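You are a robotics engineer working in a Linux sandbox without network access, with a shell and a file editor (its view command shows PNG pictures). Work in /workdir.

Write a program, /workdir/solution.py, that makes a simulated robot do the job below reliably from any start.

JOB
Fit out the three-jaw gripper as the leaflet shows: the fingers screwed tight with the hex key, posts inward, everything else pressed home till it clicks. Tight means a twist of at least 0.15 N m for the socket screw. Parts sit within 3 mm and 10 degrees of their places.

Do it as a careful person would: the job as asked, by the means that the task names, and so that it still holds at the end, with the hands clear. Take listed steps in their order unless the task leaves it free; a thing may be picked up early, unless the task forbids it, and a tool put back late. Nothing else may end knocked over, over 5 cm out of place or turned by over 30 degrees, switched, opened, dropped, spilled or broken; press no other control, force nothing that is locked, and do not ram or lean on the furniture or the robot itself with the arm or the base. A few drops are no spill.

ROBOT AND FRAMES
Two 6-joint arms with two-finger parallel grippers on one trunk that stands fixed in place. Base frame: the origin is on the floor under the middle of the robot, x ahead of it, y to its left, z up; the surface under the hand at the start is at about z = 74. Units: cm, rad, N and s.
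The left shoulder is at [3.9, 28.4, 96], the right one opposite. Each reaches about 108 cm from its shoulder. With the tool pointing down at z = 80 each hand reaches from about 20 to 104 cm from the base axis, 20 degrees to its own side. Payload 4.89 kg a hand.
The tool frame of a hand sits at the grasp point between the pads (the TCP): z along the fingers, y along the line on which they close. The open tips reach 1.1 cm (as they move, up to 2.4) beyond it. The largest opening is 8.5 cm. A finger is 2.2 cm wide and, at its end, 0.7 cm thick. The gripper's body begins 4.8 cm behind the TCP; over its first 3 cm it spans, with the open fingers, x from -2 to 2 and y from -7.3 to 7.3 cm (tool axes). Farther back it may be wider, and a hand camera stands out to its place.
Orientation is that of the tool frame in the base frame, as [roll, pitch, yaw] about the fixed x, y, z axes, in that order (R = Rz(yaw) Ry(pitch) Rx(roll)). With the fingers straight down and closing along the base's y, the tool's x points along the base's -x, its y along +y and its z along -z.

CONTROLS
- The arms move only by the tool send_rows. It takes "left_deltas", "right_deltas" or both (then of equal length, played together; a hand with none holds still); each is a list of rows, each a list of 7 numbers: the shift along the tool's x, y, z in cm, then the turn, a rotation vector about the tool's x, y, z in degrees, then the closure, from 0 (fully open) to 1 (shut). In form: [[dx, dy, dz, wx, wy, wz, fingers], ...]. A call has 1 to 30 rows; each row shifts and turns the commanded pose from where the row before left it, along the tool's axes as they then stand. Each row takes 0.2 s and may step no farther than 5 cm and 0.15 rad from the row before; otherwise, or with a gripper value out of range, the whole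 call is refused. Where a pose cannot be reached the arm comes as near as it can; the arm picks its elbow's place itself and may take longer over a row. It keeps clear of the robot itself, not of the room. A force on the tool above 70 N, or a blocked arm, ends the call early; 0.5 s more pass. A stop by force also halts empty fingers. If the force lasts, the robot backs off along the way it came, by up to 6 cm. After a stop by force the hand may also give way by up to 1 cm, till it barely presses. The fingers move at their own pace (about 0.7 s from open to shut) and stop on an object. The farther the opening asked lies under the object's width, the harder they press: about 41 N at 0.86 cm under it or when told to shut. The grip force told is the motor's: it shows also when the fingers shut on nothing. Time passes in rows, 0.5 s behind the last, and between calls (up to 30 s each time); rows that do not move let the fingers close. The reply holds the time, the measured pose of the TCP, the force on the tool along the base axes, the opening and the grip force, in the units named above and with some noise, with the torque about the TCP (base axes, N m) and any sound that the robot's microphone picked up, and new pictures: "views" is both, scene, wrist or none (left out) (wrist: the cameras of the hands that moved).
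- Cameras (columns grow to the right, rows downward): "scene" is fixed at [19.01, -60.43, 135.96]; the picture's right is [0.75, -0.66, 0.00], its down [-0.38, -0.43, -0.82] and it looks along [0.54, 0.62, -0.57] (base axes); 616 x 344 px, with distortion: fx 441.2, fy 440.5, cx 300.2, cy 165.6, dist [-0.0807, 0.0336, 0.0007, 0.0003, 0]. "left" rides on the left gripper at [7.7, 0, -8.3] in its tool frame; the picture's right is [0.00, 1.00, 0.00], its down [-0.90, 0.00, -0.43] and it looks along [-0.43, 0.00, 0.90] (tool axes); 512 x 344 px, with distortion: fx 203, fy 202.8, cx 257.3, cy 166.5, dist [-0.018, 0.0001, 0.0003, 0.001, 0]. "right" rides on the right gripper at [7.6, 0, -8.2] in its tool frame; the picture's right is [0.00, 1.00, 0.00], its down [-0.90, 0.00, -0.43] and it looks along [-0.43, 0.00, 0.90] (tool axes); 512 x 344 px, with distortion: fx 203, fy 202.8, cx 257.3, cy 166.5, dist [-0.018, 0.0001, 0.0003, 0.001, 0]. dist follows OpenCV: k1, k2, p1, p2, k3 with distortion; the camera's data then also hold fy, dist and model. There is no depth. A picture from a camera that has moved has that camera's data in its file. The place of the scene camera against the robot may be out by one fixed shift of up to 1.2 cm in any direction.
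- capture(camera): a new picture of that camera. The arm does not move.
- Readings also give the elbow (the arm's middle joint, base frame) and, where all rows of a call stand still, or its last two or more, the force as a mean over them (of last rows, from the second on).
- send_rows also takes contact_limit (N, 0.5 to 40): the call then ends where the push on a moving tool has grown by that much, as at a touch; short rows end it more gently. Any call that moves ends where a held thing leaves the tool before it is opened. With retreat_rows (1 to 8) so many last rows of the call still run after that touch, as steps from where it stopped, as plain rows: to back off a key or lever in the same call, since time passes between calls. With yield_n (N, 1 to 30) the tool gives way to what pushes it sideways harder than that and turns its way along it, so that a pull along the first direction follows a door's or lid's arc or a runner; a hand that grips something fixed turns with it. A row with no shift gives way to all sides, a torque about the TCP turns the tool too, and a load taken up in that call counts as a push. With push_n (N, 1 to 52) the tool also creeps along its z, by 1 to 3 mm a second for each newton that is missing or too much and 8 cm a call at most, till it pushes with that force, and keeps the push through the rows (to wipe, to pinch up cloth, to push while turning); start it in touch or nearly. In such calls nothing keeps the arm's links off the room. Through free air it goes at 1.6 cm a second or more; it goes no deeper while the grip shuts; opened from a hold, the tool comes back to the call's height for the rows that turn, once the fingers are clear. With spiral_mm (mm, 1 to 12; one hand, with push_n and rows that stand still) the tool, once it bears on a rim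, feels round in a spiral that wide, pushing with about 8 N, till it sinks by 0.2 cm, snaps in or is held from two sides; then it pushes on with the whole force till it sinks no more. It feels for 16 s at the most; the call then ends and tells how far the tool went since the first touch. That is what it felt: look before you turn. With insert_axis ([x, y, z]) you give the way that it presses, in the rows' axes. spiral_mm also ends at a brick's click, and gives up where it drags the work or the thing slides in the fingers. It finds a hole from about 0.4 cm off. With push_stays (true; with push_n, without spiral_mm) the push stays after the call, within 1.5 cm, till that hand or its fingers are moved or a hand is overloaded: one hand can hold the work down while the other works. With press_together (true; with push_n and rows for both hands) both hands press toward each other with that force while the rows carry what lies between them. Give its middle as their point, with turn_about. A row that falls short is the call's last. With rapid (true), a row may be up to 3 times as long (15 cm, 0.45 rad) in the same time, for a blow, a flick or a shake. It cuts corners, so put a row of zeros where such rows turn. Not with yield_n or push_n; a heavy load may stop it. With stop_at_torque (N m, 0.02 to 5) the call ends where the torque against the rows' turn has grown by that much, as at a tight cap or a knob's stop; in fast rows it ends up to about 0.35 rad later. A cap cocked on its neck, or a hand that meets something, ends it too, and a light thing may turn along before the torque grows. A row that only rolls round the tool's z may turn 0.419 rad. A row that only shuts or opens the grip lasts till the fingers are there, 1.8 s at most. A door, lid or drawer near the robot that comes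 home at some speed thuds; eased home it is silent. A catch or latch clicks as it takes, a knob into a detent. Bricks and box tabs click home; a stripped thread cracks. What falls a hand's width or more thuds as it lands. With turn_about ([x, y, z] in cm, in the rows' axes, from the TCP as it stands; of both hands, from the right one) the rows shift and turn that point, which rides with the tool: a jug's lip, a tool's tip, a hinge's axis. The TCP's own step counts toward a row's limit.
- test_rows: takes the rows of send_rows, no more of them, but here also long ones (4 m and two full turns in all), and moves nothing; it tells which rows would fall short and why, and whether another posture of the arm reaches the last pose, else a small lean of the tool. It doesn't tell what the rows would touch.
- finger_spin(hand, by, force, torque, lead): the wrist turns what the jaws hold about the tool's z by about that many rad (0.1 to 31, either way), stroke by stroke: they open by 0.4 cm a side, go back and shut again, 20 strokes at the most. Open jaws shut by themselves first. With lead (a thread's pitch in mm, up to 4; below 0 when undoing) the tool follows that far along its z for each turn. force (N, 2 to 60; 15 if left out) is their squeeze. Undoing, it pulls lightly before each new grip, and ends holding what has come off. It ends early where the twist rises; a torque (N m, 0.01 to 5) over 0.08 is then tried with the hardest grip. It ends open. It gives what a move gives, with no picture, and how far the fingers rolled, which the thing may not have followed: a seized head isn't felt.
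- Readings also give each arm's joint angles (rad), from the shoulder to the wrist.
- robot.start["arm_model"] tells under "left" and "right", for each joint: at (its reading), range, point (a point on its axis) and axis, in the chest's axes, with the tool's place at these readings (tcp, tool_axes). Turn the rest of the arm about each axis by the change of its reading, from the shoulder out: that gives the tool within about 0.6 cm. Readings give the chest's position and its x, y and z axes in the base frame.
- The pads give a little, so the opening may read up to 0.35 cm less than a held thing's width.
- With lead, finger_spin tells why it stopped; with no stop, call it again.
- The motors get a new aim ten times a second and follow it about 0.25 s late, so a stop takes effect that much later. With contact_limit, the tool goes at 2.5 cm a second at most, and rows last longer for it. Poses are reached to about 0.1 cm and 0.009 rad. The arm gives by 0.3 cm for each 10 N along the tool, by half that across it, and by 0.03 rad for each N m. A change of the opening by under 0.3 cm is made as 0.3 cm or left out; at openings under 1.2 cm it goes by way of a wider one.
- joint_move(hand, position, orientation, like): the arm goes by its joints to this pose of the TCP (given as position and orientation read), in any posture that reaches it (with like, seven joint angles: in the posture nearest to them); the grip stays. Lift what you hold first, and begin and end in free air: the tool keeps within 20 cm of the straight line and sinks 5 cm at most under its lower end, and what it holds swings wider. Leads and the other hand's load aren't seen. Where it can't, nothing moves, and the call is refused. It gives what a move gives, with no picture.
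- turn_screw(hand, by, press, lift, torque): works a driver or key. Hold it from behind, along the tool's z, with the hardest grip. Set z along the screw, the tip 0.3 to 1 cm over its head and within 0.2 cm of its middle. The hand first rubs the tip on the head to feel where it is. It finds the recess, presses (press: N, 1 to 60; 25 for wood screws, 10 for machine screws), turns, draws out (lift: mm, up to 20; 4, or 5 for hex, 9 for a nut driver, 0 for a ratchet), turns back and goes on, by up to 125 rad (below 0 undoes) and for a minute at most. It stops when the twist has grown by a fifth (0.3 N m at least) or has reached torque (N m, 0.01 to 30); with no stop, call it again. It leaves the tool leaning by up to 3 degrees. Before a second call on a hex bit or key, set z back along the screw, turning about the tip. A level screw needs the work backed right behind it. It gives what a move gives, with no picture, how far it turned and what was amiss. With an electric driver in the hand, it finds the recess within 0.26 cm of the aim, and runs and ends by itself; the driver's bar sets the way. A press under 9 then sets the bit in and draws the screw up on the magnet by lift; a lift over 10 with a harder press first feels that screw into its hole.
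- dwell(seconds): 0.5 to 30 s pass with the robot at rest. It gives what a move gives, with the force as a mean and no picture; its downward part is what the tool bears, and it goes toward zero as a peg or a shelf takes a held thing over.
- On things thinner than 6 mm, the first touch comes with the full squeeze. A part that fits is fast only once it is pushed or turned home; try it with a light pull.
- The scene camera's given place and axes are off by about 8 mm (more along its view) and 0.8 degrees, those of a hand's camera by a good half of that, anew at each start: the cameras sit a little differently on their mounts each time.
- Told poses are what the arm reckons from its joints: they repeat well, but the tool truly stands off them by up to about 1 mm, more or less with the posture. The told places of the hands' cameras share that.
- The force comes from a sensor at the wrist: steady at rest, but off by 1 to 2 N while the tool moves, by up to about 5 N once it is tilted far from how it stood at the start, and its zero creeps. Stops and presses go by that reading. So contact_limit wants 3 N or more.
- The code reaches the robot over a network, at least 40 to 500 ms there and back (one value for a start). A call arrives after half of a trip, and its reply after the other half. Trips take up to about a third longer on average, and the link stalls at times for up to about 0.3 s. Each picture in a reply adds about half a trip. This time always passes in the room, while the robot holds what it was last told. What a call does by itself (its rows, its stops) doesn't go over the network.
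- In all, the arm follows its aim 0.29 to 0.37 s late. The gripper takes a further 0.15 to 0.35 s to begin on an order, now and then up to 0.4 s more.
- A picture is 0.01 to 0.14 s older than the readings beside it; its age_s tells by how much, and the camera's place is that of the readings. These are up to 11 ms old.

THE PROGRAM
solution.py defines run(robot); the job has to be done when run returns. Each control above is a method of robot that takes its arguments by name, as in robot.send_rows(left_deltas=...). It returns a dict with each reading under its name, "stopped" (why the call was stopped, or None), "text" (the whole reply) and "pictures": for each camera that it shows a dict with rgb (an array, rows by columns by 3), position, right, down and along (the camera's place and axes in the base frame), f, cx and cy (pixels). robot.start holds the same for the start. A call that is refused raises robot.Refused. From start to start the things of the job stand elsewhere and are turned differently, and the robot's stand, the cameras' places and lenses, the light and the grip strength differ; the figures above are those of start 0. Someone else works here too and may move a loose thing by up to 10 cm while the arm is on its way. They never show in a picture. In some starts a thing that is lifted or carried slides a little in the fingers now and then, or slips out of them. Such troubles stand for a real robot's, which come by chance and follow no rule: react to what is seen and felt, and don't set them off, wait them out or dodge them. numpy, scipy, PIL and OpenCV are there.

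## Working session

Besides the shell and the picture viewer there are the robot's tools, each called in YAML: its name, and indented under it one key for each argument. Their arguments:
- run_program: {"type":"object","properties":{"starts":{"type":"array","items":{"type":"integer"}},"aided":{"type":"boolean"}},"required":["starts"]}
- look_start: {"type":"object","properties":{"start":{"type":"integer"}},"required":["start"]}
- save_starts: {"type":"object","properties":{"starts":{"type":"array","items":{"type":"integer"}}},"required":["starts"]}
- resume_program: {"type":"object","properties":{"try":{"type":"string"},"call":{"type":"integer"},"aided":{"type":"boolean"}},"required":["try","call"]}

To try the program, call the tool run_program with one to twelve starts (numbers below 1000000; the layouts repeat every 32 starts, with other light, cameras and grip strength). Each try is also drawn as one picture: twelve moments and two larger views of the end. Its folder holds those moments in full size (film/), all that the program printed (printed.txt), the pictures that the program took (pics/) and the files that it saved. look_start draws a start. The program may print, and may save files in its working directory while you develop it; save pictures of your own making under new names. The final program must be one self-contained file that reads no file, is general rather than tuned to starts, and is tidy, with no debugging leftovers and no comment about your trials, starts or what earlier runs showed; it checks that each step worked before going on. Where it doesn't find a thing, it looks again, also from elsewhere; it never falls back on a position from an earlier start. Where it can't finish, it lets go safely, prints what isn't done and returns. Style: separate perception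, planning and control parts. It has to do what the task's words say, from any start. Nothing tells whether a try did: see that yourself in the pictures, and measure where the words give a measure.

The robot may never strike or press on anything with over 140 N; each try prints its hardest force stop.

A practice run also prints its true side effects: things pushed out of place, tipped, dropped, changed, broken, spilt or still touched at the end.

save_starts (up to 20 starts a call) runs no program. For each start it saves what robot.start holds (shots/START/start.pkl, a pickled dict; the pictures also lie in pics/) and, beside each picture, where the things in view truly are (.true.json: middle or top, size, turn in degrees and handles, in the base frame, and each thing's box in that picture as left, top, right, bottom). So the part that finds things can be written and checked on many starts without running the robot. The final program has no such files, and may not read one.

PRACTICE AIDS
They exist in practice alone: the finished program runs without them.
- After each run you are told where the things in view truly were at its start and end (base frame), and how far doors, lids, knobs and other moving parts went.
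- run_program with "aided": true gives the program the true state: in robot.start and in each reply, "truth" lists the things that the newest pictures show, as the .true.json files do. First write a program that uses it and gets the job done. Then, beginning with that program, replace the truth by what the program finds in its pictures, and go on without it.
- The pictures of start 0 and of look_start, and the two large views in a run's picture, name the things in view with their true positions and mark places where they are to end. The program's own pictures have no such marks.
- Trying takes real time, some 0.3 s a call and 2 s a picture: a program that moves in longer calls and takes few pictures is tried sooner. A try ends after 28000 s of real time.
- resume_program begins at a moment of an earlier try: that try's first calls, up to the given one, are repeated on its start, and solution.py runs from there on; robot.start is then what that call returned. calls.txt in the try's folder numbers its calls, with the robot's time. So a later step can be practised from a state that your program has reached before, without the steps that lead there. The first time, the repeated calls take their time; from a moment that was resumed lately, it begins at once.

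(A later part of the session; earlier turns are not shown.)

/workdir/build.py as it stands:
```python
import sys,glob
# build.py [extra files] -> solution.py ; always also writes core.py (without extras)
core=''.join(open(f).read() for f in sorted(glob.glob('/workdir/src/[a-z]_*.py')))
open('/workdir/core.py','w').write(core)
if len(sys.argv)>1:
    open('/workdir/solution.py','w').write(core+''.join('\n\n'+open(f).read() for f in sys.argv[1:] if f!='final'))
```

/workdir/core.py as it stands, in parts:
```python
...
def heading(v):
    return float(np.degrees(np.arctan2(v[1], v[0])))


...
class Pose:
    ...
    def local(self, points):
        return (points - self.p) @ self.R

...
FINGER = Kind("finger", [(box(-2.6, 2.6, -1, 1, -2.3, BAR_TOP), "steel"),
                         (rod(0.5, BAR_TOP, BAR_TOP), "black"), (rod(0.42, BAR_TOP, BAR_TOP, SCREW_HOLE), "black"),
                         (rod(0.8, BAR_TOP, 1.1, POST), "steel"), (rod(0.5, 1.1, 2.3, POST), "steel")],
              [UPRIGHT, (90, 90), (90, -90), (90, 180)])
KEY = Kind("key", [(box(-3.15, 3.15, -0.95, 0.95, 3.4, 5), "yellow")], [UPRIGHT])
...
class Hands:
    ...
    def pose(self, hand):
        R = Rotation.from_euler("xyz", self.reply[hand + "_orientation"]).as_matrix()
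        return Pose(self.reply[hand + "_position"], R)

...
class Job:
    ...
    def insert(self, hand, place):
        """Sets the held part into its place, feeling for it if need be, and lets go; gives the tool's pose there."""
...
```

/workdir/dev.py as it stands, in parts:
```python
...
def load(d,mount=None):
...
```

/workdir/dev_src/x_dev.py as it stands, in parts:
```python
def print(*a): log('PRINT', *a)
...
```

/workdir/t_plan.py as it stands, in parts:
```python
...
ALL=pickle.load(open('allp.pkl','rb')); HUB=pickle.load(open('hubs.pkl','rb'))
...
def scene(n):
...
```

```bash
cd /workdir && cat src/d_control.py; sed -n 1,260p src/e_job.py
```

```text
# ======================================================================
# Control
# ======================================================================

class Hands:
    """Moves the two hands along paths of poses and keeps track of what they were told."""

    def __init__(self, robot):
        self.robot, self.reply, self.clicks = robot, robot.start, 0
        self.aim = {hand: self.pose(hand) for hand in SIDE}
        self.opening = {hand: 0.0 if self.squeeze(hand) > 10 else self.gap(hand) for hand in SIDE}
        self.mount = {hand: Pose(CAMERA_MOUNT.p, CAMERA_MOUNT.R) for hand in SIDE}

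    def pose(self, hand):
        R = Rotation.from_euler("xyz", self.reply[hand + "_orientation"]).as_matrix()
        return Pose(self.reply[hand + "_position"], R)

    def gap(self, hand):
        return float(np.clip(self.reply[hand + "_finger_gap"], 0, FULL_GAP))

    def squeeze(self, hand):
        return self.reply[hand + "_gripper_force"]

    def twist(self, hand):
        return self.reply[hand + "_torque"][2]

    def send(self, rows, views="none", **options):
        """Plays six-number rows at the present openings; tells why they were stopped, if so."""
        count = max(map(len, rows.values()))
        deltas = {}
        for hand, own in rows.items():
            closure = float(np.clip(1 - self.opening[hand] / FULL_GAP, 0, 1))
            own = list(own) + [np.zeros(6)] * (count - len(own))
            deltas[hand + "_deltas"] = [[*map(float, row), closure] for row in own]
        for first in range(0, count, 30):
            piece = {name: own[first:first + 30] for name, own in deltas.items()}
            self.reply = self.robot.send_rows(**piece, **options, views=views if first + 30 >= count else "none")
            self.clicks += "snap" in str(self.reply.get("heard"))
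            if self.reply["stopped"]:
                break
        return self.reply["stopped"]

    def move(self, paths, step=4.5, **options):
        rows = {hand: rows_along(hand, [self.aim[hand], *path], step) for hand, path in paths.items()}
        stopped = self.send(rows, **options)
        for hand, path in paths.items():
            self.aim[hand] = self.reckon_aim(hand, path[-1], bool(stopped) or "push_n" in options)
        return stopped

    def reckon_aim(self, hand, goal, cut_short):
        """Where the commanded pose now lies: at the goal, unless the readings say otherwise."""
        now = self.pose(hand)
        error = now.p - goal.p
        p = goal.p + np.where(np.abs(error) > 0.12, error, 0.25 * error)
        if cut_short:
            p[2] = now.p[2]
        return Pose(p, now.R if norm(turn_vector(now.R.T @ goal.R)) > 0.5 else goal.R)

    def go(self, paths, **options):
        """Moves through free air and makes sure that the hands arrive."""
        for _ in range(3):
            stopped = self.move(paths, **options)
            if stopped:
                raise Failed(f"a move was stopped ({stopped})")
            if all(is_near(self.pose(hand), path[-1], 0.25, 1.5) for hand, path in paths.items()):
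                return
            paths = {hand: [path[-1]] * 3 for hand, path in paths.items()}
        raise Failed("an arm does not get where it should")

    def way_to(self, hand, goal):
        """An empty hand's path to a pose: straight if it is close by, else up, over and down."""
        now = self.aim[hand]
        if is_near(now.at_height(0), goal.at_height(0), 1.5, 12):
            return [goal]
        return [now.at_height(max(now.p[2], TRAVEL)), goal.at_height(max(goal.p[2], TRAVEL)), goal]

    def touch(self, hand, goal, limit=4, step=0.2):
        """Moves toward a pose until something is felt; tells how far short it ended."""
        self.move({hand: [goal]}, step, contact_limit=limit)
        return norm(self.pose(hand).p - goal.p) if self.reply["stopped"] else 0.0

    def push(self, hand, force, **options):
        """Pushes along the tool for a moment."""
        self.move({hand: [self.aim[hand]] * 4}, push_n=force, **options)

    def roll(self, hand, angle, pivot, pace=12, **options):
        """Rolls the tool clockwise, as seen from above, about a point that rides with it."""
        count = int(np.ceil(abs(angle) / pace))
        stopped = self.send({hand: [vec(0, 0, 0, 0, 0, angle / count)] * count}, turn_about=pivot.tolist(), **options)
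        self.aim[hand] = self.pose(hand)
        return stopped

    def back_off(self, hand, distance):
        """Draws back along the tool from a contact; the commanded pose may lie deeper than the tool does."""
        self.move({hand: [self.aim[hand].ahead(-distance)]}, 1.5)

    def set_gap(self, hand, gap):
        self.opening[hand] = gap
        self.send({hand: [np.zeros(6)]})
        return self.gap(hand)

    def holds(self, hand):
        return self.opening[hand] == 0 and self.gap(hand) > 0.35

    def views(self):
        return [View(picture, hand, self.pose(hand), self.mount[hand], self.gap(hand))
                for hand, picture in self.reply["pictures"].items() if hand in SIDE]

    def look(self, paths):
        """Moves, lets the hands come to rest, and gives what their cameras see."""
        stopped = self.move({hand: [*path, path[-1], path[-1]] for hand, path in paths.items()}, views="wrist")
        if stopped:
            raise Failed(f"a move was stopped ({stopped})")
        return [view for view in self.views() if view.hand in paths]


# ======================================================================
# The job
# ======================================================================

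TIGHT = 0.25            # N m, with a margin over the twist that is asked for
SCREW_TRAVEL = 0.8      # from where a screw rests to where it is home
RECESS = 0.6            # how far the key goes into a screw's head
KEY_REACH = (held_by_head(LOOSE_KEY) @ KEY_TIP)[2]


class Job:
    """The leaflet's steps, each made of looking, planning, moving and checking."""

    def __init__(self, robot):
        self.robot, self.hands = robot, Hands(robot)
        self.bench = self.planner = None
        self.troubles, self.upset = (Failed, robot.Refused), False
        self.held = {}      # hand: the kind of part in it, and that part's pose in the tool frame

    # ---- Looking

    def survey(self, hub, round_=0):
        """Both hands look over their halves of the table, from other places in each round."""
        stations = [((-14, 34, 0, -10), (5, 34, 0, 0), (5, 14, 0, 0), (-14, 14, 0, -10)),
                    ((-6, 30, 70, 0), (10, 32, 40, 0), (8, 20, 60, 0), (-12, 20, 60, 0))][round_ % 2]
        views = []
        for hand in SIDE:
            self.hands.opening[hand] = FULL_GAP
        for x, y, yaw, pitch in stations:
            views += self.hands.look({hand: self.hands.way_to(hand, Pose(
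                [max(hub[0] + x, 36), np.clip(hub[1] + side * y, -42, 40), 95], tool(side * yaw, pitch)))
                for hand, side in SIDE.items()})
        return views

    def circle(self, hand, hub, height):
        """One hand looks at the fixture from four sides."""
        self.make_way(hand)
        views = []
        for yaw in (90, 0, -90, -179):
            pose = Pose([*hub[:2], height], tool(yaw * SIDE[hand]))
            views += self.hands.look({hand: [pose] if views else self.hands.way_to(hand, pose)})
        return views

    def get_bearings(self):
        """Finds the fixture, fits both cameras to it, and finds the parts."""
        fixture, _ = find_fixture(self.hands.views())
        overview = self.survey(fixture.p)
        fixtures, views = {}, list(overview)
        for hand in SIDE:
            close = self.circle(hand, fixture.p, 86.5)
            fixtures[hand], share = calibrate(close + [v for v in overview[4:] if v.hand == hand], fixture)
            if share < 0.6:
                raise Failed("the gripper's body was not made out")
            views += close
        self.bench = Bench(fixtures, overview)
        if not self.take_stock(views):
            self.take_stock(views + self.survey(fixture.p, 1))
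        if self.bench.key is None:
            raise Failed("the key is not to be seen")
        self.planner = Planner(self.bench, self.robot.start)

    def take_stock(self, views):
        """Finds the loose parts; tells whether all of them showed beyond doubt."""
        bench, looks = self.bench, [Look(view, self.bench) for view in views]
        bench.parts = find_parts(looks, bench, {KEY: 1, LOOSE_KEY: int(bench.disturbed)})
        if bench.loose(KEY):
            bench.key = bench.loose(KEY)[0]
        elif bench.key:
            self.find_holder(looks)
        wanted = {kind: len(places) - sum(p.kind is kind for p in bench.mounted) for kind, places in PLACES.items()}
        bench.parts += find_parts(looks, bench, wanted)
        return sum(part.quality > 0.2 for part in bench.parts) > sum(wanted.values())

    def find_holder(self, looks):
        """Follows the key's empty holder if it has been moved."""
        place = self.bench.key.pose
        holder = first(find_parts(looks, self.bench, {HOLDER: 1}))
        if holder and 0.6 < norm((holder.pose.p - place.p)[:2]) < 12:
            place.p[:2] = holder.pose.p[:2]

    def search(self):
        """Looks for all the loose parts anew, and from more places if some do not show."""
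        hub = self.bench.frame.p
        views = self.survey(hub) + self.circle("left", hub, 90.5)
        if not self.take_stock(views):
            self.take_stock(views + self.survey(hub, 1))

    def sight(self, part, hand, pose):
        """Looks at a part from a pose and corrects its place; tells whether it was where it was thought to be."""
        bench, kind = self.bench, part.kind
        self.make_way(hand)
        look = Look(self.hands.look({hand: self.hands.way_to(hand, pose)})[0], bench)
        for other in bench.parts:
            if other is not part:
                look.hide(other)
        earlier = part.looks if kind.lies and bench.near_fixture(part.pose.p, 1.5) else []
        found = fit_part(kind, part.pose.p, 0, [look, *earlier], bench)
        if not found.plain:
            found = first(find_parts([look], bench, {kind: 1}))
        if found is None:
            bench.parts.remove(part)
            raise Failed(f"the {kind.name} is not where it was seen")
        way = UP if kind.is_round else X
        if kind in (KEY, PIN, PAD) and (found.pose.R @ way) @ (part.pose.R @ way) < 0:
            found.reverse()
        if kind is PAD and bench.disturbed:
            find_bore(found)
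        same = norm(found.pose.p - part.pose.p) < 0.6 and (found.pose.R @ way) @ (part.pose.R @ way) > 0.94
        part.pose, part.quality, part.posture, part.looks = found.pose, found.quality, found.posture, found.looks
        return same

    # ---- Handling

    def make_way(self, hand):
        other = OTHER[hand]
        if not is_near(self.hands.aim[other], PARK[other], 1, 5):
            self.hands.go({other: self.hands.way_to(other, PARK[other])})

    def low_way(self, hand, goal):
        points = load_points(self.hands.gap(hand), *self.held[hand])
        return self.planner.low_way(hand, self.hands.aim[hand], goal, points)

    def carry(self, hand, goal):
        self.hands.go({hand: self.low_way(hand, goal)})
        self.check_hold(hand)

    def grasp(self, part, plan):
        """Takes a part with the grip that a plan gives, after a close look; None if the plan gives none."""
        for _ in range(3):
            grip = plan(part)
            if grip is None:
                return None
            self.hands.opening[grip.hand] = grip.opening
            if self.sight(part, grip.hand, grip.hover):
                break
        grip = plan(part)
        if grip is not None:
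            self.close_on(grip)
        return grip

    def close_on(self, grip):
        """Goes down to a part, to the very table for a thin one, takes it and lifts it."""
        hands, hand, kind = self.hands, grip.hand, grip.part.kind
        self.make_way(hand)
        hands.opening[hand] = grip.opening
        hands.go({hand: hands.way_to(hand, grip.hover) + [grip.pose.ahead(-5)]})
        beyond = 0.35 if kind in (PIN, SCREW) else 0
        short = hands.touch(hand, grip.pose.ahead(beyond), 4, 0.35)
        if short > beyond + 0.3:
            self.give_up_grip(grip, f"something is in the way of the {kind.name}")
        if short:
            hands.back_off(hand, 0.08)
        gap = hands.set_gap(hand, 0)
        if not (abs(gap - grip.width) < 0.45 if grip.ready else gap > 0.4):
            self.give_up_grip(grip, f"the fingers did not close on the {kind.name}")
        self.bench.parts.remove(grip.part)
        self.held[hand] = LOOSE_KEY if kind is KEY else kind, grip.held
        hands.go({hand: [self.planner.lift_off(grip, load_points(gap, *self.held[hand]))]}, step=2)
        self.check_hold(hand)

    def give_up_grip(self, grip, reason):
        self.hands.set_gap(grip.hand, grip.opening)
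        self.hands.go({grip.hand: [grip.hover]})
        if grip.part.kind is not KEY:
            self.planner.failed.append(grip.pose)
        raise Failed(reason)

    def check_hold(self, hand):
        if not self.hands.holds(hand):
            raise Failed(f"the {self.held.pop(hand)[0].name} slipped from the fingers")

    def lay_down(self, hand):
        """Puts what a hand holds on open table."""
        hands, (kind, held) = self.hands, self.held[hand]
        gap = min(hands.gap(hand) + 1.2, FULL_GAP)
        pose = self.planner.lay_down_pose(hand, kind, held, gap)
        self.make_way(hand)
        self.carry(hand, pose.shifted(2 * UP))
        hands.touch(hand, pose.shifted(-0.6 * UP), 4, 0.25)
        self.check_hold(hand)
        lying = hands.pose(hand) @ held
        hands.move({hand: [hands.aim[hand].shifted(0.05 * UP)]})
        hands.set_gap(hand, gap)
        del self.held[hand]
        hands.back_off(hand, 6)
        posture = kind.postures[int(kind.tipped(lying.R[2]) > 60)]
        yaw = heading(lying.R[:, 2 if posture[0] else 0])
        self.bench.parts.append(Part(kind, resting(kind, posture, self.bench, *lying.p[:2], yaw), 1.0, posture))

    def relocate(self, part):
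        grip = self.grasp(part, self.planner.any_grip)
        if grip is None:
            raise Failed(f"there is no room to grip the {part.kind.name}")
        self.lay_down(grip.hand)

    def hand_over(self, giver):
        """The other hand takes a lying part by its head, so that it points along the fingers."""
        hands, taker, (kind, held) = self.hands, OTHER[giver], self.held[giver]
        giving, taking = self.planner.meeting(giver, kind, held)
        width = 2 * kind.radius(kind.half_length)
        hands.opening[taker] = width + 1.8
        self.carry(giver, giving)
        hands.go({taker: hands.way_to(taker, taking.ahead(-10)) + [taking.ahead(-10), taking.ahead(-3)]})
        blocked = hands.touch(taker, taking, 5, 0.4) > 0.3
        if blocked or abs(hands.set_gap(taker, 0) - width) > 0.35:
            hands.set_gap(taker, width + 1.8)
            hands.go({taker: [taking.ahead(-10)]})
            raise Failed(f"the {kind.name} could not be handed over")
        hands.set_gap(giver, hands.gap(giver) + 1.6)
        del self.held[giver]
        self.held[taker] = kind, held_by_head(kind)
        back = giving.ahead(-10)
        hands.go({giver: [giving.ahead(-4).shifted(taking.R[:, 2]), back, back.at_height(TRAVEL), PARK[giver]]})
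        self.check_hold(taker)
        return taker

    def fetch(self, kind, place=None):
        """Gets a part of this kind into a hand, ready to be mounted; tells which hand."""
        def plan(part):
            if kind is SCREW and self.bench.near_fixture(part.pose.p, 1):
                return None     # which end is the head does not show against the dark plate
            return first(self.planner.ready_grip(hand, part, place) for hand in self.planner.hands_for(part))

        for _ in range(7):
            parts = self.bench.loose(kind)
            if not parts:
                raise Failed(f"no {kind.name} is to be seen")
            part = first(filter(plan, parts))
            if part is None:
                self.relocate(first(filter(self.planner.any_grip, parts)) or parts[0])
            elif grip := self.grasp(part, plan):
                return self.hand_over(grip.hand) if kind.lies else grip.hand
        raise Failed(f"no good grip on a {kind.name} was found")

    # ---- Mounting

    def insert(self, hand, place):
        """Sets the held part into its place, feeling for it if need be, and lets go; gives the tool's pose there."""
        hands, (kind, held) = self.hands, self.held[hand]
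        gap = hands.gap(hand) + 1.2
        home = self.planner.mount_pose(hand, kind, held, place, gap)
        if home is None:
            raise Failed(f"there is no room to mount the {kind.name}")
        entry = 1.45 if kind is PIN else 1.25

        def height():
            return hands.pose(hand).p[2] - home.p[2]

        self.carry(hand, home.shifted((entry + 1) * UP))
        hands.touch(hand, home.shifted(-0.3 * UP))
        if height() > 0.45:
            hands.push(hand, 8 if kind in (FINGER, SCREW) else 14, spiral_mm=4)
        if height() > entry - 0.35:
            hands.back_off(hand, 4)
            raise Failed(f"the {kind.name} did not go in")
        hands.set_gap(hand, gap)
        del self.held[hand]
        hands.back_off(hand, 4)
```

```bash
cd /workdir && sed -n 260,520p src/e_job.py; cat dev_src/x_rec.py dev_src/x_dev.py dev_src/x_all.py dev_src/x_drop.py
```

```text
        hands.back_off(hand, 4)
        return home

    def press_home(self, hand, kind, place, R):
        """Presses on a part's top with the shut fingers; tells how far it then stands proud."""
        hands = self.hands
        top = self.bench.fixtures[hand] @ place @ vec(POST * (kind is FINGER), 0, kind.half_length + tip_reach(0))
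        pose = Pose(top, R)
        hands.go({hand: [pose.at_height(max(hands.aim[hand].p[2], top[2] + 2)), pose.shifted(2 * UP)]})
        hands.set_gap(hand, 0)
        hands.touch(hand, pose.shifted(-0.7 * UP))
        for force in (6,) if kind in (FINGER, SCREW) else (20, 34, 44):
            clicks = hands.clicks
            if hands.pose(hand).p[2] > top[2] - 0.45:
                hands.push(hand, force)
            if hands.clicks > clicks:
                break
        proud = hands.pose(hand).p[2] - top[2]
        hands.back_off(hand, 4)
        return proud

    def pull_out(self, hand, kind, held, home):
        """Tries a part with a light pull; tells whether it came out, in which case the hand holds it."""
        hands, width = self.hands, 2 * kind.radius(kind.half_length - 0.2)
        hands.set_gap(hand, width + 1.2)
        hands.go({hand: [home.shifted(2.5 * UP)]})
        hands.touch(hand, home)
        if hands.set_gap(hand, 0) < 0.4:
            raise Failed(f"the {kind.name} is not in its place")
        if hands.touch(hand, hands.aim[hand].shifted(2 * UP), 10, 0.15) and hands.holds(hand):
            hands.set_gap(hand, width + 1.2)
            hands.back_off(hand, 4)
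            return False
        self.held[hand] = kind, held
        hands.back_off(hand, 3)
        self.check_hold(hand)
        return True

    def mount(self, kind, place):
        """Mounts one part. A pin clicks one way round only, so one that stays loose is turned over."""
        for _ in range(4):
            hand = self.fetch(kind, place)
            held, clicks = self.held[hand][1], self.hands.clicks
            home = self.insert(hand, place)
            proud = self.press_home(hand, kind, place, home.R)
            if proud < -0.45:
                raise Failed(f"the {kind.name} is not in its place")
            seated = abs(proud) < 0.3 if kind in (FINGER, SCREW) else self.hands.clicks > clicks
            if kind is PIN and proud < 0.25:
                held = held @ Pose(R=turn(X, 180))
            if seated or not self.pull_out(hand, kind, held, home.shifted(max(proud, 0) * UP)):
                self.bench.mounted.append(Part(kind, self.bench.frame @ place))
                return
            self.lay_down(hand)
        raise Failed(f"the {kind.name} does not go home")

    # ---- Screwing

    def key_hand(self):
        """The hand that holds the key, if any; a key that lies about is picked up."""
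        if self.bench.loose(LOOSE_KEY):
            self.gauge_key(self.fetch(LOOSE_KEY))
        return first(self.held)

    def take_key(self, place):
        """Gets the key into a hand that can turn this screw; tells which hand."""
        hand = self.key_hand()
        if hand and self.planner.turns_screw(hand, place):
            return hand
        self.put_key_back()
        grip = self.grasp(self.bench.key, lambda key: self.planner.key_grip(key, place))
        if grip is None:
            raise Failed("the key cannot be taken")
        self.gauge_key(grip.hand)
        return grip.hand

    def gauge_key(self, hand):
        """Finds where the held key's tip is: its reach by touching the table, the rest by sight."""
        hands, held = self.hands, self.held[hand][1]
        tip = held @ KEY_TIP
        pose = self.planner.gauge_pose(hand, tip[2])
        view = hands.look({hand: self.low_way(hand, pose.shifted(3 * UP))})[0]
        self.check_hold(hand)
        if not hands.touch(hand, pose.shifted(-2 * UP), 4, 0.17):
            raise Failed("the key does not reach the table")
        tip[2] = hands.pose(hand).p[2] - TABLE + 0.05
        seen = find_key_tip(view, tip[2])
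        tip = (tip if seen is None else seen) - self.push_key_in(hand, tip[2] - KEY_REACH) * UP
        self.held[hand] = LOOSE_KEY, held.shifted(tip - held @ KEY_TIP)
        hands.back_off(hand, 3)

    def push_key_in(self, hand, slid):
        """Presses a key that has slid out back into the fingers, with its tip on something; tells how far it went."""
        if slid < 0.25:
            return 0.0
        hands, give = self.hands, 0.6
        before = hands.pose(hand).p[2]
        hands.touch(hand, hands.aim[hand].ahead(slid + give), 35)
        went = before - hands.pose(hand).p[2]
        hands.back_off(hand, give)
        return went

    def draw_tight(self, hand, tip, zero):
        """Turns on in small steps until the screw holds the twist, then eases off; tells whether it did."""
        hands = self.hands
        for _ in range(10):
            hands.roll(hand, 3, tip, pace=1.5)
            if hands.twist(hand) - zero > TIGHT:
                hands.roll(hand, -6, tip, pace=2)
                return True
        return False

    def tighten(self, place):
        """Drives a screw home in strokes, lifting the key and going back by whole flats, and draws it tight."""
        hands, hand = self.hands, self.take_key(place)
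        tip = self.held[hand][1] @ KEY_TIP
        head = self.bench.fixtures[hand] @ place @ (UP * SCREW.half_length)
        farthest, end = free_yaw(hand, head) + vec(166, -142)
        yaw, heights = farthest, [-RECESS]

        def over(lift):
            return Pose(head + lift * UP, tool(yaw)) @ Pose(-tip)

        self.carry(hand, over(1.2))
        zero = hands.twist(hand)
        for stroke in range(24):
            hands.touch(hand, over(min(heights) - 0.7), 4, 0.17)
            if stroke and stroke % 3 == 0 and min(heights[-3:]) > min(heights[:-3]) - 0.12:
                hands.push(hand, 7, spiral_mm=3)
                head[:2] = (hands.pose(hand) @ tip)[:2]
            stopped = hands.roll(hand, yaw - end, tip, push_n=4, stop_at_torque=0.1)
            self.check_hold(hand)
            height = (hands.pose(hand) @ tip - head)[2]
            if stopped and self.draw_tight(hand, tip, zero):
                hands.back_off(hand, 3)
                if min(height, *heights) > -SCREW_TRAVEL:
                    raise Failed("the screw binds before it is home")
                return
            heights.append(height - self.push_key_in(hand, height - min(heights)))
            hands.back_off(hand, 1.2)
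            lean, yaw = lean_and_yaw(hand, hands.aim[hand])
            yaw = farthest - (farthest - yaw - 5) % 60
            hands.go({hand: [Pose(hands.aim[hand].p, turn(lean) @ tool(yaw)), over(heights[-1] + 1)]})
            self.check_hold(hand)
        raise Failed("the screw does not get tight")

    def stand_key(self, hand):
        """Stands the held key in its holder, which is looked for first."""
        hands, bench, held = self.hands, self.bench, self.held[hand][1]
        home = self.planner.holder_pose(hand, held)
        if home is None:
            raise Failed("the key's holder is out of reach")
        before = bench.key.pose.p.copy()
        self.find_holder([Look(hands.look({hand: self.low_way(hand, home @ Pose([-7, 0, -6.5]))})[0], bench)])
        home = home.shifted(bench.key.pose.p - before)

        def is_in():
            return hands.pose(hand).p[2] - home.p[2] < 2.2

        self.carry(hand, home.shifted(5.5 * UP))
        hands.touch(hand, home.shifted(-0.2 * UP), 7, 0.25)
        if not is_in():
            hands.push(hand, 8, spiral_mm=6)
        self.check_hold(hand)
        if not is_in():
            raise Failed("the key did not go into its holder")
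        hands.set_gap(hand, 3.5)
        del self.held[hand]
        bench.parts.append(bench.key)
        hands.back_off(hand, 8)
        self.sight(bench.key, hand, hands.aim[hand])

    def put_key_back(self):
        if hand := self.key_hand():
            self.stand_key(hand)
        if not self.bench.loose(KEY):
            raise Failed("the key is not to be seen")

    # ---- The whole

    def clear_round_fixture(self):
        """Moves the parts away that would be out of reach once the earlier ones are mounted."""
        bench = self.bench
        for part in [p for p in bench.parts if clearance(TOWER, bench.frame.local(p.pose.p)) < 5]:
            if not self.planner.stays_in_reach(part):
                self.relocate(part)

    def park(self):
        for hand in SIDE:
            self.make_way(hand)

    def recover(self):
        """Draws the hands back and puts down what they hold."""
        hands = self.hands
        for hand in SIDE:
            if not is_near(hands.aim[hand], PARK[hand], 1, 5):
                hands.back_off(hand, 3)
        for hand, (kind, held) in list(self.held.items()):
            if not hands.holds(hand):
                del self.held[hand]
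            elif kind is LOOSE_KEY and held.R[2, 2] < -0.9:
                self.gauge_key(hand)
                self.stand_key(hand)
            else:
                self.lay_down(hand)

    def attempt(self, step, *arguments, tries=12):
        """Does a step; after a failure it tidies up, looks everything over and tries again."""
        for _ in range(tries):
            try:
                if self.upset:
                    self.recover()
                    if self.planner:
                        self.bench.disturbed = True
                        self.search()
                    self.upset = False
                step(*arguments)
                return True
            except self.troubles as trouble:
                print(f"Trouble: {trouble}")
                self.upset = True
        return False

    def let_go(self):
        """Leaves the work with empty hands; what cannot be put away is set down where it is."""
        hands = self.hands
        with suppress(*self.troubles):
            self.recover()
        with suppress(*self.troubles):
            for hand in list(self.held):
                hands.touch(hand, hands.aim[hand].at_height(TABLE), 4, 0.4)
                hands.set_gap(hand, min(hands.gap(hand) + 1.5, FULL_GAP))
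                hands.back_off(hand, 8)
            self.park()

    def steps(self):
        """What there is to do, in the leaflet's order; each as its name, a method and its arguments."""
        def mounting(*kinds):
            return [(f"mount {kind.name} {i + 1}", self.mount, kind, place)
                    for kind in kinds for i, place in enumerate(PLACES[kind])]

        return [*mounting(BLUE, RED, PUSHER, PIN, FINGER, SCREW),
                *((f"tighten screw {i + 1}", self.tighten, place) for i, place in enumerate(PLACES[SCREW])),
                ("put the key back", self.put_key_back), *mounting(PAD), ("draw the hands back", self.park)]

    def work(self):
        """Does the job as far as it can; gives the names of the steps that are left."""
        left = self.steps()
        if self.attempt(self.get_bearings, tries=3):
            self.attempt(self.clear_round_fixture, tries=3)
            while left and self.attempt(*left[0][1:]):
                left.pop(0)
        if left:
            self.let_go()
        return [name for name, *_ in left]


def run(robot):
    left = Job(robot).work()
    print("Not done: " + ", ".join(left) if left else "The gripper is fitted out.")
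import pickle, time, traceback
LOG = open('log.txt', 'w')
def log(*a): LOG.write(' '.join(map(str, a)) + '\n'); LOG.flush()
class Recorder:
    def __init__(s, robot):
        s.r = robot; s.start = robot.start; s.Refused = robot.Refused; s.n = 0; s.tag = ''; s.file = open('data.pkl', 'wb'); s.npic = 0
        s.keep(robot.start); s.truth = robot.start.get('truth')
    def keep(s, r):
        if r.get('pictures'):
            pickle.dump((s.tag, s.n, r), s.file); s.file.flush(); s.npic += 1
            s.truth = r.get('truth')
    def __getattr__(s, name):
        def call(**kw):
            r = getattr(s.r, name)(**kw); s.n += 1
            hs = [h for h in SIDE if h + '_deltas' in kw or kw.get('hand') == h]
            opt = {k: v for k, v in kw.items() if not k.endswith('_deltas') and v != 'none'}
            t = f"#{s.n} {name if name != 'send_rows' else ''} t={r.get('clock')} {opt}"
            for h in hs:
                if h + '_position' in r:
                    R = Rotation.from_euler('xyz', r[h + '_orientation']).as_matrix(); le, ya = lean_and_yaw(h, Pose(r[h + '_position'], R))
                    t += f" | {h[0]}[{len(kw.get(h + '_deltas', []))}] {r[h + '_position']} lean{np.round(le[:2], 1).tolist()} yaw{ya:.1f} F{r[h + '_wrist_force']} Tz{r[h + '_torque'][2]} g{r[h + '_finger_gap']}/{r[h + '_gripper_force']}"
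            extra = [l[:230] for l in r.get('text', '').split('\n') if not l.startswith(('stops so far', 'clock', 'left', 'right', 'chest', 'picture')) and l.strip()]
            if r.get('pictures'): t += f' PIC{s.npic}'
            log(t, ('\n      >> ' + ' / '.join(extra)) if extra else '')
            s.keep(r)
            return r
        return call
NAME = {'key': KEY, 'blue': BLUE, 'red': RED, 'pusher': PUSHER, 'pad': PAD, 'finger': FINGER, 'pin': PIN, 'screw': SCREW}
def kind_of(t):
    w = t['name'].split(); return NAME.get(w[-1]) or (NAME.get(w[0]) if w[-1] == 'coupling' else None)
def print(*a): log('PRINT', *a)
class Dev(Job):
    def true(s, kind, p):
        c = [t for t in s.robot.truth or [] if kind_of(t) is (KEY if kind is LOOSE_KEY else kind)]
        return min(c, key=lambda t: norm(vec(*t['centre']) - p)) if c else None
    def tell(s, tag, kind, p):
        t = s.true(kind, p)
        log('TRUE', tag, kind.name, np.round(s.bench.frame.local(p), 1), *(('err', np.round(p - t['centre'], 2), 'yaw', t['yaw'], 'tilt', t['tilt']) if t else ('unseen',)))
    def sight(s, part, hand, pose):
        s.robot.tag = 'sight ' + part.kind.name
        same = super().sight(part, hand, pose); s.tell(f'sight same={same} q={part.quality:.2f} {part.posture} head={heading(part.axis):.0f}', part.kind, part.pose.p); return same
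    def peek(s, hand, tag):
        s.robot.tag = tag; s.hands.reply = dict(s.hands.reply); s.robot.capture(camera=hand)
    def hand_over(s, giver):
        h = super().hand_over(giver); kind, held = s.held[h]; s.peek(h, 'in hand ' + kind.name); P = s.hands.pose(h); t = s.true(kind, P.p)
        log('HELD', kind.name, t and (np.round(P.local(vec(*t['centre'])) - held.p, 2), t['tilt'])); return h
    def press_home(s, hand, kind, place, R):
        proud = super().press_home(hand, kind, place, R); s.peek(hand, 'mounted ' + kind.name); s.tell(f'pressed proud={proud:.2f}', kind, (s.bench.frame @ place).p); return proud
    def mount(s, kind, place):
        log('=====', kind.name); super().mount(kind, place)
    def take_stock(s, views):
        ok = super().take_stock(views); log('STOCK', ok, ' '.join(f"{p.kind.name[:3]}{p.quality * 100:.0f}{'' if p.usable else p.posture}" for p in s.bench.parts)); return ok
    def search(s):
        s.robot.tag = 'search'; super().search()
    def get_bearings(s):
        s.robot.tag = 'bearings'; super().get_bearings()
        log('FRAME', {h: f.p.round(2) for h, f in s.bench.fixtures.items()})
        pickle.dump({h: (f.p, f.R, s.hands.mount[h].p, s.hands.mount[h].R, 1) for h, f in s.bench.fixtures.items()}, open('cal.pkl', 'wb'))
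    def gauge_key(s, hand):
        s.robot.tag = 'gauge'; super().gauge_key(hand); log('TIP', (s.held[hand][1] @ KEY_TIP).round(2).tolist())
    def push_key_in(s, hand, slid):
        went = super().push_key_in(hand, slid)
        if went: log('PUSHED IN', round(slid, 2), round(went, 2))
        return went
    def tighten(s, place):
        log('===== tighten'); super().tighten(place); s.peek(first(s.held), 'tight'); s.tell('tight', SCREW, (s.bench.frame @ place).p)
    def stand_key(s, hand):
        log('===== key back'); s.robot.tag = 'holder'; super().stand_key(hand)
    def lay_down(s, hand):
        kind, held = s.held[hand]; log('LAY', kind.name, 'off', round(float(lean_to_lay(kind, held.R)[1]))); super().lay_down(hand)
    def close_on(s, grip):
        log('GRIP', grip.hand, grip.part.kind.name, grip.part.posture, 'ready', grip.ready, 'held', grip.held.p.round(2), 'w', round(grip.width, 2), round(grip.opening, 2)); super().close_on(grip)
    def recover(s):
        log('===== recover'); super().recover()
def run(robot):
    robot = Recorder(robot); job = Dev(robot); t0 = time.time()
    try: left = job.work(); log('LEFT', left); __builtins__['print']('left', len(left)) if isinstance(__builtins__, dict) else None
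    except Exception: log(traceback.format_exc())
    finally: log('real', time.time() - t0, 'cpu', time.process_time())
def run(robot):
    robot = Recorder(robot); job = Dev(robot); H = job.hands
    rng = np.random.default_rng(int(abs(robot.start['left_position'][0]) * 100))
    try:
        job.get_bearings(); B, P = job.bench, job.planner
        todo = [p for k in (FINGER, PAD, PUSHER, BLUE, RED, SCREW, PIN, KEY) for p in [q for q in B.parts if q.kind is k][:3 if k in (FINGER, PAD) else 1]]
        for i, part in enumerate(todo):
            try:
                kind = part.kind
                grip = job.grasp(part, (lambda p: P.find_grip('right', p, True)) if kind is KEY else P.any_grip)
                if grip is None: continue
                hand = grip.hand
                spots = [s for s in P.open_spots(hand) if B.frame.local(s)[0] > -19] or P.open_spots(hand)
                spot = spots[rng.integers(min(12, len(spots)))]
                lean = (rng.uniform(-55, 30), rng.uniform(-30, 30)) if i % 2 else (0, 0)
                z = rng.uniform(84, 93) + 5 * (kind is KEY)
                H.travel(hand, Pose([*spot[:2], z], tool(free_yaw(hand, spot) + 45 * SIDE[hand], *lean)))
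                H.set_gap(hand, H.gap(hand) + 1.0); del job.held[hand]; H.headway[hand] = TRAVEL
                robot.tag = 'dropped'; H.opening[hand] = FULL_GAP
                H.look({hand: [Pose([*spot[:2], 99], tool(free_yaw(hand, spot)))]})
                known = [p.pose.p for p in B.parts]
                new = [t for t in robot.truth if kind_of(t) is kind and min(norm(vec(*t['centre']) - k) for k in known) > 0.7]
                log('DROP', kind.name, 'from', np.round(B.frame.local(vec(*spot[:2], z)), 1), np.round(lean), [(np.round(B.frame.local(vec(*t['centre'])), 1), t['tilt'], t['yaw']) for t in new])
                for t in new[:1]:
                    B.parts.append(Part(kind, Pose(t['centre']), 0.5))
            except job.troubles as e:
                log('PRINT', e); job.held.clear(); job.recover()
        robot.tag = 'search'; hub = B.frame.p; seen = []
        for v in (job.survey(hub), job.circle('left', hub, 90.5)): pass
        robot.tag = 'close'
        for part in [p for p in B.parts if p.quality == 0.5]:
            for hand in P.hands_for(part):
                pose = Pose(part.pose.p + 9.5 * UP, tool(free_yaw(hand, part.pose.p) + rng.uniform(-90, 90)))
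                if P.reaches(hand, pose) and P.has_room(pose, 4, P.nearby(pose.p, part), 1):
                    job.make_way(hand); H.opening[hand] = 4; H.look({hand: H.way_to(hand, pose)}); break
    except Exception:
        log(traceback.format_exc())
```

```bash
cd /workdir && export OMP_NUM_THREADS=1 OPENBLAS_NUM_THREADS=1 && python3 build.py && cat dev.py | head -60 && time python3 t_plan.py 3 4 11 14 16 18 20 21 28
```

```text
from core import *
import pickle,glob,os,time,sys
def records(d):
    f=open(d+'/data.pkl','rb'); o=[]
    while True:
        try: o.append(pickle.load(f))
        except EOFError: return o
def load(d,mount=None):
    mount=mount or {h:Pose(CAMERA_MOUNT.p,CAMERA_MOUNT.R) for h in SIDE}; V=[]
    for i,(tag,n,r) in enumerate(records(d)):
        for h in SIDE:
            if h in r['pictures'] and h+'_position' in r:
                P=Pose(r[h+'_position'],Rotation.from_euler('xyz',r[h+'_orientation']).as_matrix())
                v=View(r['pictures'][h],h,P,mount[h],float(np.clip(r[h+'_finger_gap'],0,8.5))); v.tag=tag; v.i=i; v.n=n; v.truth=r.get('truth'); v.told=r['pictures'][h]['position']
                o=OTHER[h]; v.other=Pose(r[o+'_position'],Rotation.from_euler('xyz',r[o+'_orientation']).as_matrix()); v.ogap=r[o+'_finger_gap']; V.append(v)
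    return V,mount
def calibrated(d,again=False):
    V,mount=load(d); c=d+'/cal.pkl'
    if again or not os.path.exists(c):
        fx,sc=find_fixture([v for v in V if v.i==0]); F={}; OK={}
        for h in SIDE:
            F[h],OK[h]=calibrate([v for v in V if v.hand==h and (v.tag=='calib' or v.tag=='survey' and v.i in (3,4))],fx)
        pickle.dump(({h:(F[h].p,F[h].R,mount[h].p,mount[h].R,OK[h]) for h in SIDE}),open(c,'wb'))
    C=pickle.load(open(c,'rb'))
    for h in SIDE: mount[h].p,mount[h].R=C[h][2:4]
    return V,{h:Pose(*C[h][:2]) for h in SIDE},mount,{h:C[h][4] for h in SIDE}
def truths(V):
    T=[]
    for v in V:
        for t in v.truth or []:
            if not any(u['name']==t['name'] and norm(vec(*u['centre'])-t['centre'])<0.5 for u in T): T.append(t)
    return T
DIRS=sorted(glob.glob('runs/01[56]_*'),key=lambda d:int(d.split('start')[1]))
def tile(ims,cols,out):
    H=max(i.shape[0] for i in ims);W=max(i.shape[1] for i in ims)
    ims=[cv2.copyMakeBorder(i,0,H-i.shape[0],0,W-i.shape[1],0) for i in ims]
    while len(ims)%cols: ims.append(np.zeros_like(ims[0]))
    cv2.imwrite(out,np.vstack([np.hstack(ims[i:i+cols]) for i in range(0,len(ims),cols)])[...,::-1])
def patch(v,P,r=30,s=3,text='',lines=(),img=None,gain=1):
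    u=v.project(vec(*P)); im=np.clip((v.rgb if img is None else img)*gain,0,255).astype('u1')
    M=np.array([[-s,0,s*(u[0]+r)],[0,-s,s*(u[1]+r)]]); o=cv2.warpAffine(im,M,(int(2*r*s),int(2*r*s)),flags=cv2.INTER_CUBIC)
    for sol,col in lines:
        for so in sol:
            q=v.project(so.corners())@M[:,:2].T+M[:,2]
            cv2.polylines(o,[cv2.convexHull(np.round(q*16).astype('i4'))],True,col,1,cv2.LINE_AA,4)
    cv2.putText(o,text,(2,11),0,0.4,(0,255,255),1); return o
def loaded(d):
    V,mount=load(d); C=pickle.load(open(d+'/cal.pkl','rb'))
    for h in SIDE: mount[h].p,mount[h].R=C[h][2:4]
    F={h:Pose(*C[h][:2]) for h in SIDE}
    return V,Bench(F,[v for v in V if 1<=v.i<=4])
NAME={'key':KEY,'blue':BLUE,'red':RED,'pusher':PUSHER,'pad':PAD,'finger':FINGER,'pin':PIN,'screw':SCREW}
def kind_of(t):
    w=t['name'].split(); return NAME.get(w[-1]) or (NAME.get(w[0]) if w[-1]=='coupling' else None)
3 [58.  2.] 4s h[ 5.  7. 10. 14.] meet [-10, 11, 6] [-16, -1, 5] pus@[ -6 -21] reloc r lean24 w3.4+1.6 | fin@[ -6 -12] reloc r lean36 w2.0+1.6
4 [53. -3.] 8s h[ 4.  6. 10. 14.] meet [-10, 14, 5] [-15, 8, 4] early pin@[7.2 6.3] lean0 w1.0+2.9 | fin@[  5 -34] NO GRIP
11 [48. -3.] 4s h[ 5.  7. 10. 15.] meet [-13, 10, 6] [-12, 8, 8] fin@[ -6 -23] NO GRIP | fin@[-14 -24] NO GRIP | scr@[13 -2] reloc r lean0 w1.3+1.8
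14 [58. -3.] 5s h[ 4.  8. 10. 15.] meet [-11, 14, 5] [-15, 12, 4] fin@[ -3 -28] reloc r lean0 w5.2+1.6 | fin@[ -9 -25] NO GRIP | scr@[11  2] reloc r lean12 w1.3+2.9 | pad@[ 19 -25] reloc r lean24 w1.8+1.6
16 [52.  2.] 5s h[ 4.  6. 11. 15.] meet [-15, 7, 5] [-15, -9, 5] early scr@[ 7.7 -2.5] lean24 w1.3+2.9 | red@[-6 26] reloc l lean0 w3.6+1.8 | fin@[ -5 -17] reloc r lean36 w2.0+1.6
18 [78. 12.] 5s h[ 4.  7. 11. 16.] meet [-15, -11, 5] [-15, -13, 4] early scr@[7.2 5.9] lean0 w0.8+3.4 | pus@[ 9 -1] reloc l lean0 w2.4+1.6 | pin@[ 9 12] reloc l lean0 w1.0+1.6 | pin@[-7 11] reloc l lean0 w1.0+1.6 | fin@[  7 -30] reloc r lean0 w2.0+1.6 | scr@[11  5] reloc l lean0 w1.3+0.9 | scr@[-20  16] reloc l lean0 w1.3+1.5
20 [53.  2.] 4s h[ 4.  6. 10. 15.] meet [-10, 11, 6] [-15, -7, 4] early pin@[ 1.2 -8.6] lean24 w1.0+2.4 | early scr@[ 9.4 -2.4] lean1 w2.9+1.1 | fin@[-15  -3] reloc r lean8 w2.0+1.7
21 [53.  2.] 10s h[ 4.  6. 10. 15.] meet [-10, -13, 6] [-15, -7, 4] early pin@[-4.5  9.7] lean0 w1.0+1.6 | early scr@[ 1.4 -8.1] lean24 w1.3+2.9 | fin@[-20 -20] NO GRIP
28 [48. -3.] 3s h[ 4.  7. 11. 15.] meet [-11, 14, 5] [-10, 16, 6] early pus@[ 1.8 10.1] lean0 w2.4+2.9 | fin@[ -2 -14] reloc r lean8 w2.0+1.7 | scr@[10 -5] reloc r lean0 w1.3+1.5 | scr@[-23  19] BADWAY6
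real	0m26.998s
user	0m47.054s
sys	0m0.545s
```

```bash
cd /workdir && export OMP_NUM_THREADS=1 OPENBLAS_NUM_THREADS=1 && cat > /tmp/q.py <<'E'
import sys; sys.path.insert(0,'/workdir')
import os; os.chdir('/workdir')
from t_plan import *
for n in (4,11,14,21,3,16):
    B,P=scene(n)
    print(n, 'key', B.frame.local(B.key.pose.p).round(1), round(heading(B.key.pose.R[:,0])), [ (p.kind.name, B.frame.local(p.pose.p).round(1)) for p in B.parts if p.kind in (KEY,FINGER)])
    print('   true key', [t for t in ALL.get('hex key',[]) if t[0]==n], [k for k in ALL if 'key' in k])
E
python3 /tmp/q.py; cat t_mkdet.py
```

```text
4 key [-14.2 -25.9   5.5] 151 [('key', array([-14.2, -25.9,   5.5])), ('finger', array([-18. ,  -3.3,   2.3])), ('finger', array([  5.2, -34. ,   2.3])), ('finger', array([  5.2, -34. ,   2.3]))]
   true key [] ['tee-handle hex key']
11 key [-10.  -24.    5.5] 0 [('finger', array([  1.8, -12.8,   2.3])), ('finger', array([ -6.1, -23.2,   2.3])), ('finger', array([-13.5, -23.6,   2.3]))]
   true key [] ['tee-handle hex key']
14 key [-10.  -24.    5.5] 0 [('finger', array([ -3.3, -27.5,   2.3])), ('finger', array([ -9.3, -25.1,   2.3])), ('finger', array([ -5.2, -14.9,   2.3]))]
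   true key [] ['tee-handle hex key']
21 key [ -2.1 -36.8   5.5] 18 [('key', array([ -2.1, -36.8,   5.5])), ('finger', array([-20.3, -20. ,   2.3])), ('finger', array([-20.3, -20. ,   2.3])), ('finger', array([ -0.6, -15.8,   2.3]))]
   true key [] ['tee-handle hex key']
3 key [-10.  -24.    5.5] 0 [('finger', array([  8.4, -13.6,   2.3])), ('finger', array([-15.7,   0.2,   2.3])), ('finger', array([ -5.7, -12.2,   2.3]))]
   true key [] ['tee-handle hex key']
16 key [ -1.7 -32.8   5.5] -154 [('key', array([ -1.7, -32.8,   5.5])), ('finger', array([-20.5, -29. ,   2.3])), ('finger', array([ -5.2, -16.8,   2.3])), ('finger', array([  1.6, -19.3,   2.3]))]
   true key [] ['tee-handle hex key']
from t_det import *
o={}; ims=[]
for d in DIRS:
    V,B,L=setup(d); n=int(d.split('start')[1])
    o[n]=((B.frame.p,B.frame.R),[(p.kind.name,p.pose.p,p.pose.R,p.quality) for p in find_parts(L,B,WANT)])
    if n in (8,29):
        S=[v for v in V if v.tag=='survey']; pts=B.frame@grid(np.arange(35,0,-0.12),np.arange(40,-40,-0.12)).reshape(292,667,3)
        im=np.dstack([plan_view(S,[np.where(v.own_hand(),np.nan,v.rgb[...,c]) for v in S],pts)[0] for c in range(3)]).astype('u1')
        im[np.abs(B.leaflet[1].distance(pts+UP*0.7)-0.2)<0.08]=(255,0,0); ims.append(im)
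tile(ims,2,'v/a.png')
pickle.dump(o,open('det.pkl','wb'))
```

```bash
cd /workdir && export OMP_NUM_THREADS=1 OPENBLAS_NUM_THREADS=1 && python3 - <<'E'
import pickle
ALL=pickle.load(open('allp.pkl','rb'))
print(sorted(set(t[0] for t in ALL['tee-handle hex key'])))
print(ALL['tee-handle hex key'][:3])
print({k:len(v) for k,v in ALL.items()})
E
cat t_det.py; ls runs | awk -F_ '{print $1}' | sort | uniq -c | tail -12; ls shots | wc -l
```

```text
[0, 1, 2, 4, 5, 8, 9, 12, 15, 16, 17, 18, 19, 21, 23, 25, 26, 28, 29, 30]
[(0, 75.4, -26.2, 79.5, -25.0, 0, 6.4, 2.0, 10.0), (1, 55.0, -37.5, 79.5, 35.0, 0, 6.4, 2.0, 10.0), (2, 41.5, -35.3, 79.5, 3.0, 0, 6.4, 2.0, 10.0)]
{'gripper finger': 96, 'brass pusher': 32, 'blue air coupling': 32, 'red air coupling': 32, 'dowel pin': 96, 'socket screw': 96, 'orange finger pad': 96, 'tee-handle hex key': 20, 'screw holder': 7, 'gripper leaflet': 3, 'coupling holder': 2}
from dev import *
from multiprocessing import Pool
WANT={KEY:1,BLUE:1,RED:1,PUSHER:1,PAD:3,FINGER:3,PIN:3,SCREW:3}
def tk(k): return KEY if k is LOOSE_KEY else k
def err(p,T):
    c=[t for t in T if kind_of(t) is tk(p.kind)]
    if not c: return vec(9,9,9),0,{'tilt':-1}
    t=min(c,key=lambda t:norm(vec(*t['centre'])-p.pose.p))
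    e=p.pose.p-t['centre']; d=tilt_of(p.axis)-t['tilt']
    if p.kind is PIN: d=min(abs(d),abs(180-tilt_of(p.axis)-t['tilt']))
    return e,d,t
def groups(V):
    """survey sets: (views, first?)"""
    out=[]; b=[v for v in V if v.tag=='bearings']
    if b: out.append((b,True))
    cur=[]
    for v in V:
        if v.tag=='search': cur.append(v)
        elif cur: out.append((cur,False)); cur=[]
    if cur: out.append((cur,False))
    return out
def one(a):
    d,mode=a; out=[]
    V,B=loaded(d)
    for views,first in groups(V):
        if first!=(mode[0]=='f'): continue
        B.disturbed=mode!='first'; T=truths(views); B.mounted=[]
        for k,pls in PLACES.items():
            for pl in pls:
                if any(kind_of(t) is k and norm(B.frame@pl.p-t['centre'])<1 for t in T): B.mounted.append(Part(k,B.frame@pl))
        want={k:n-sum(p.kind is k for p in B.mounted) for k,n in WANT.items()}; want[LOOSE_KEY]=int(B.disturbed)
        t1=time.time(); P=find_parts([Look(v,B) for v in views],B,want)
        out.append(f"{d[5:]} #{views[0].n} {time.time()-t1:.0f}s {len(P)}/{sum(want.values())-B.disturbed} "+' '.join(f'{p.kind.name[:3]}{p.quality*100:.0f}{"" if p.usable else "*"}' for p in P))
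        for p in P:
            e,dt,t=err(p,T)
            if p.kind is FINGER and p.usable and abs(wrap(heading(p.pose.R[:,0])-t.get('yaw',0)))>12: out.append(f'      YAW {heading(p.pose.R[:,0]):.0f} true {t.get("yaw")}')
            if norm(e)>0.3 or abs(dt)>12: out.append(f"      {p.kind.name} {p.posture} {B.frame.local(p.pose.p).round(1)} q{p.quality:.2f} {e.round(2)} tilt {tilt_of(p.axis):.0f} true {t['tilt']}")
        for t in T:
            k=kind_of(t); c=vec(*t['centre'])
            if k and c[2]>73 and not any(tk(p.kind) is k and norm(p.pose.p-c)<1.2 for p in P+B.mounted): out.append(f"      MISSED {t['name']} {B.frame.local(c).round(1)} tilt {t['tilt']}")
        if mode=='later': break
    return '\n'.join(out)
if __name__=='__main__':
    ds=[d for a in sys.argv[2:] for d in sorted(glob.glob('runs/'+a))]
    cv2.setNumThreads(1)
    with Pool(os.cpu_count()) as p:
        for o in p.imap(one,[(d,sys.argv[1]) for d in ds]):
            if o: print(o)
      1 013
      1 014
      3 015
     12 016
      1 017
      4 018
      1 019
      1 020
      1 021
      1 022
     12 023
      8 024
32
```

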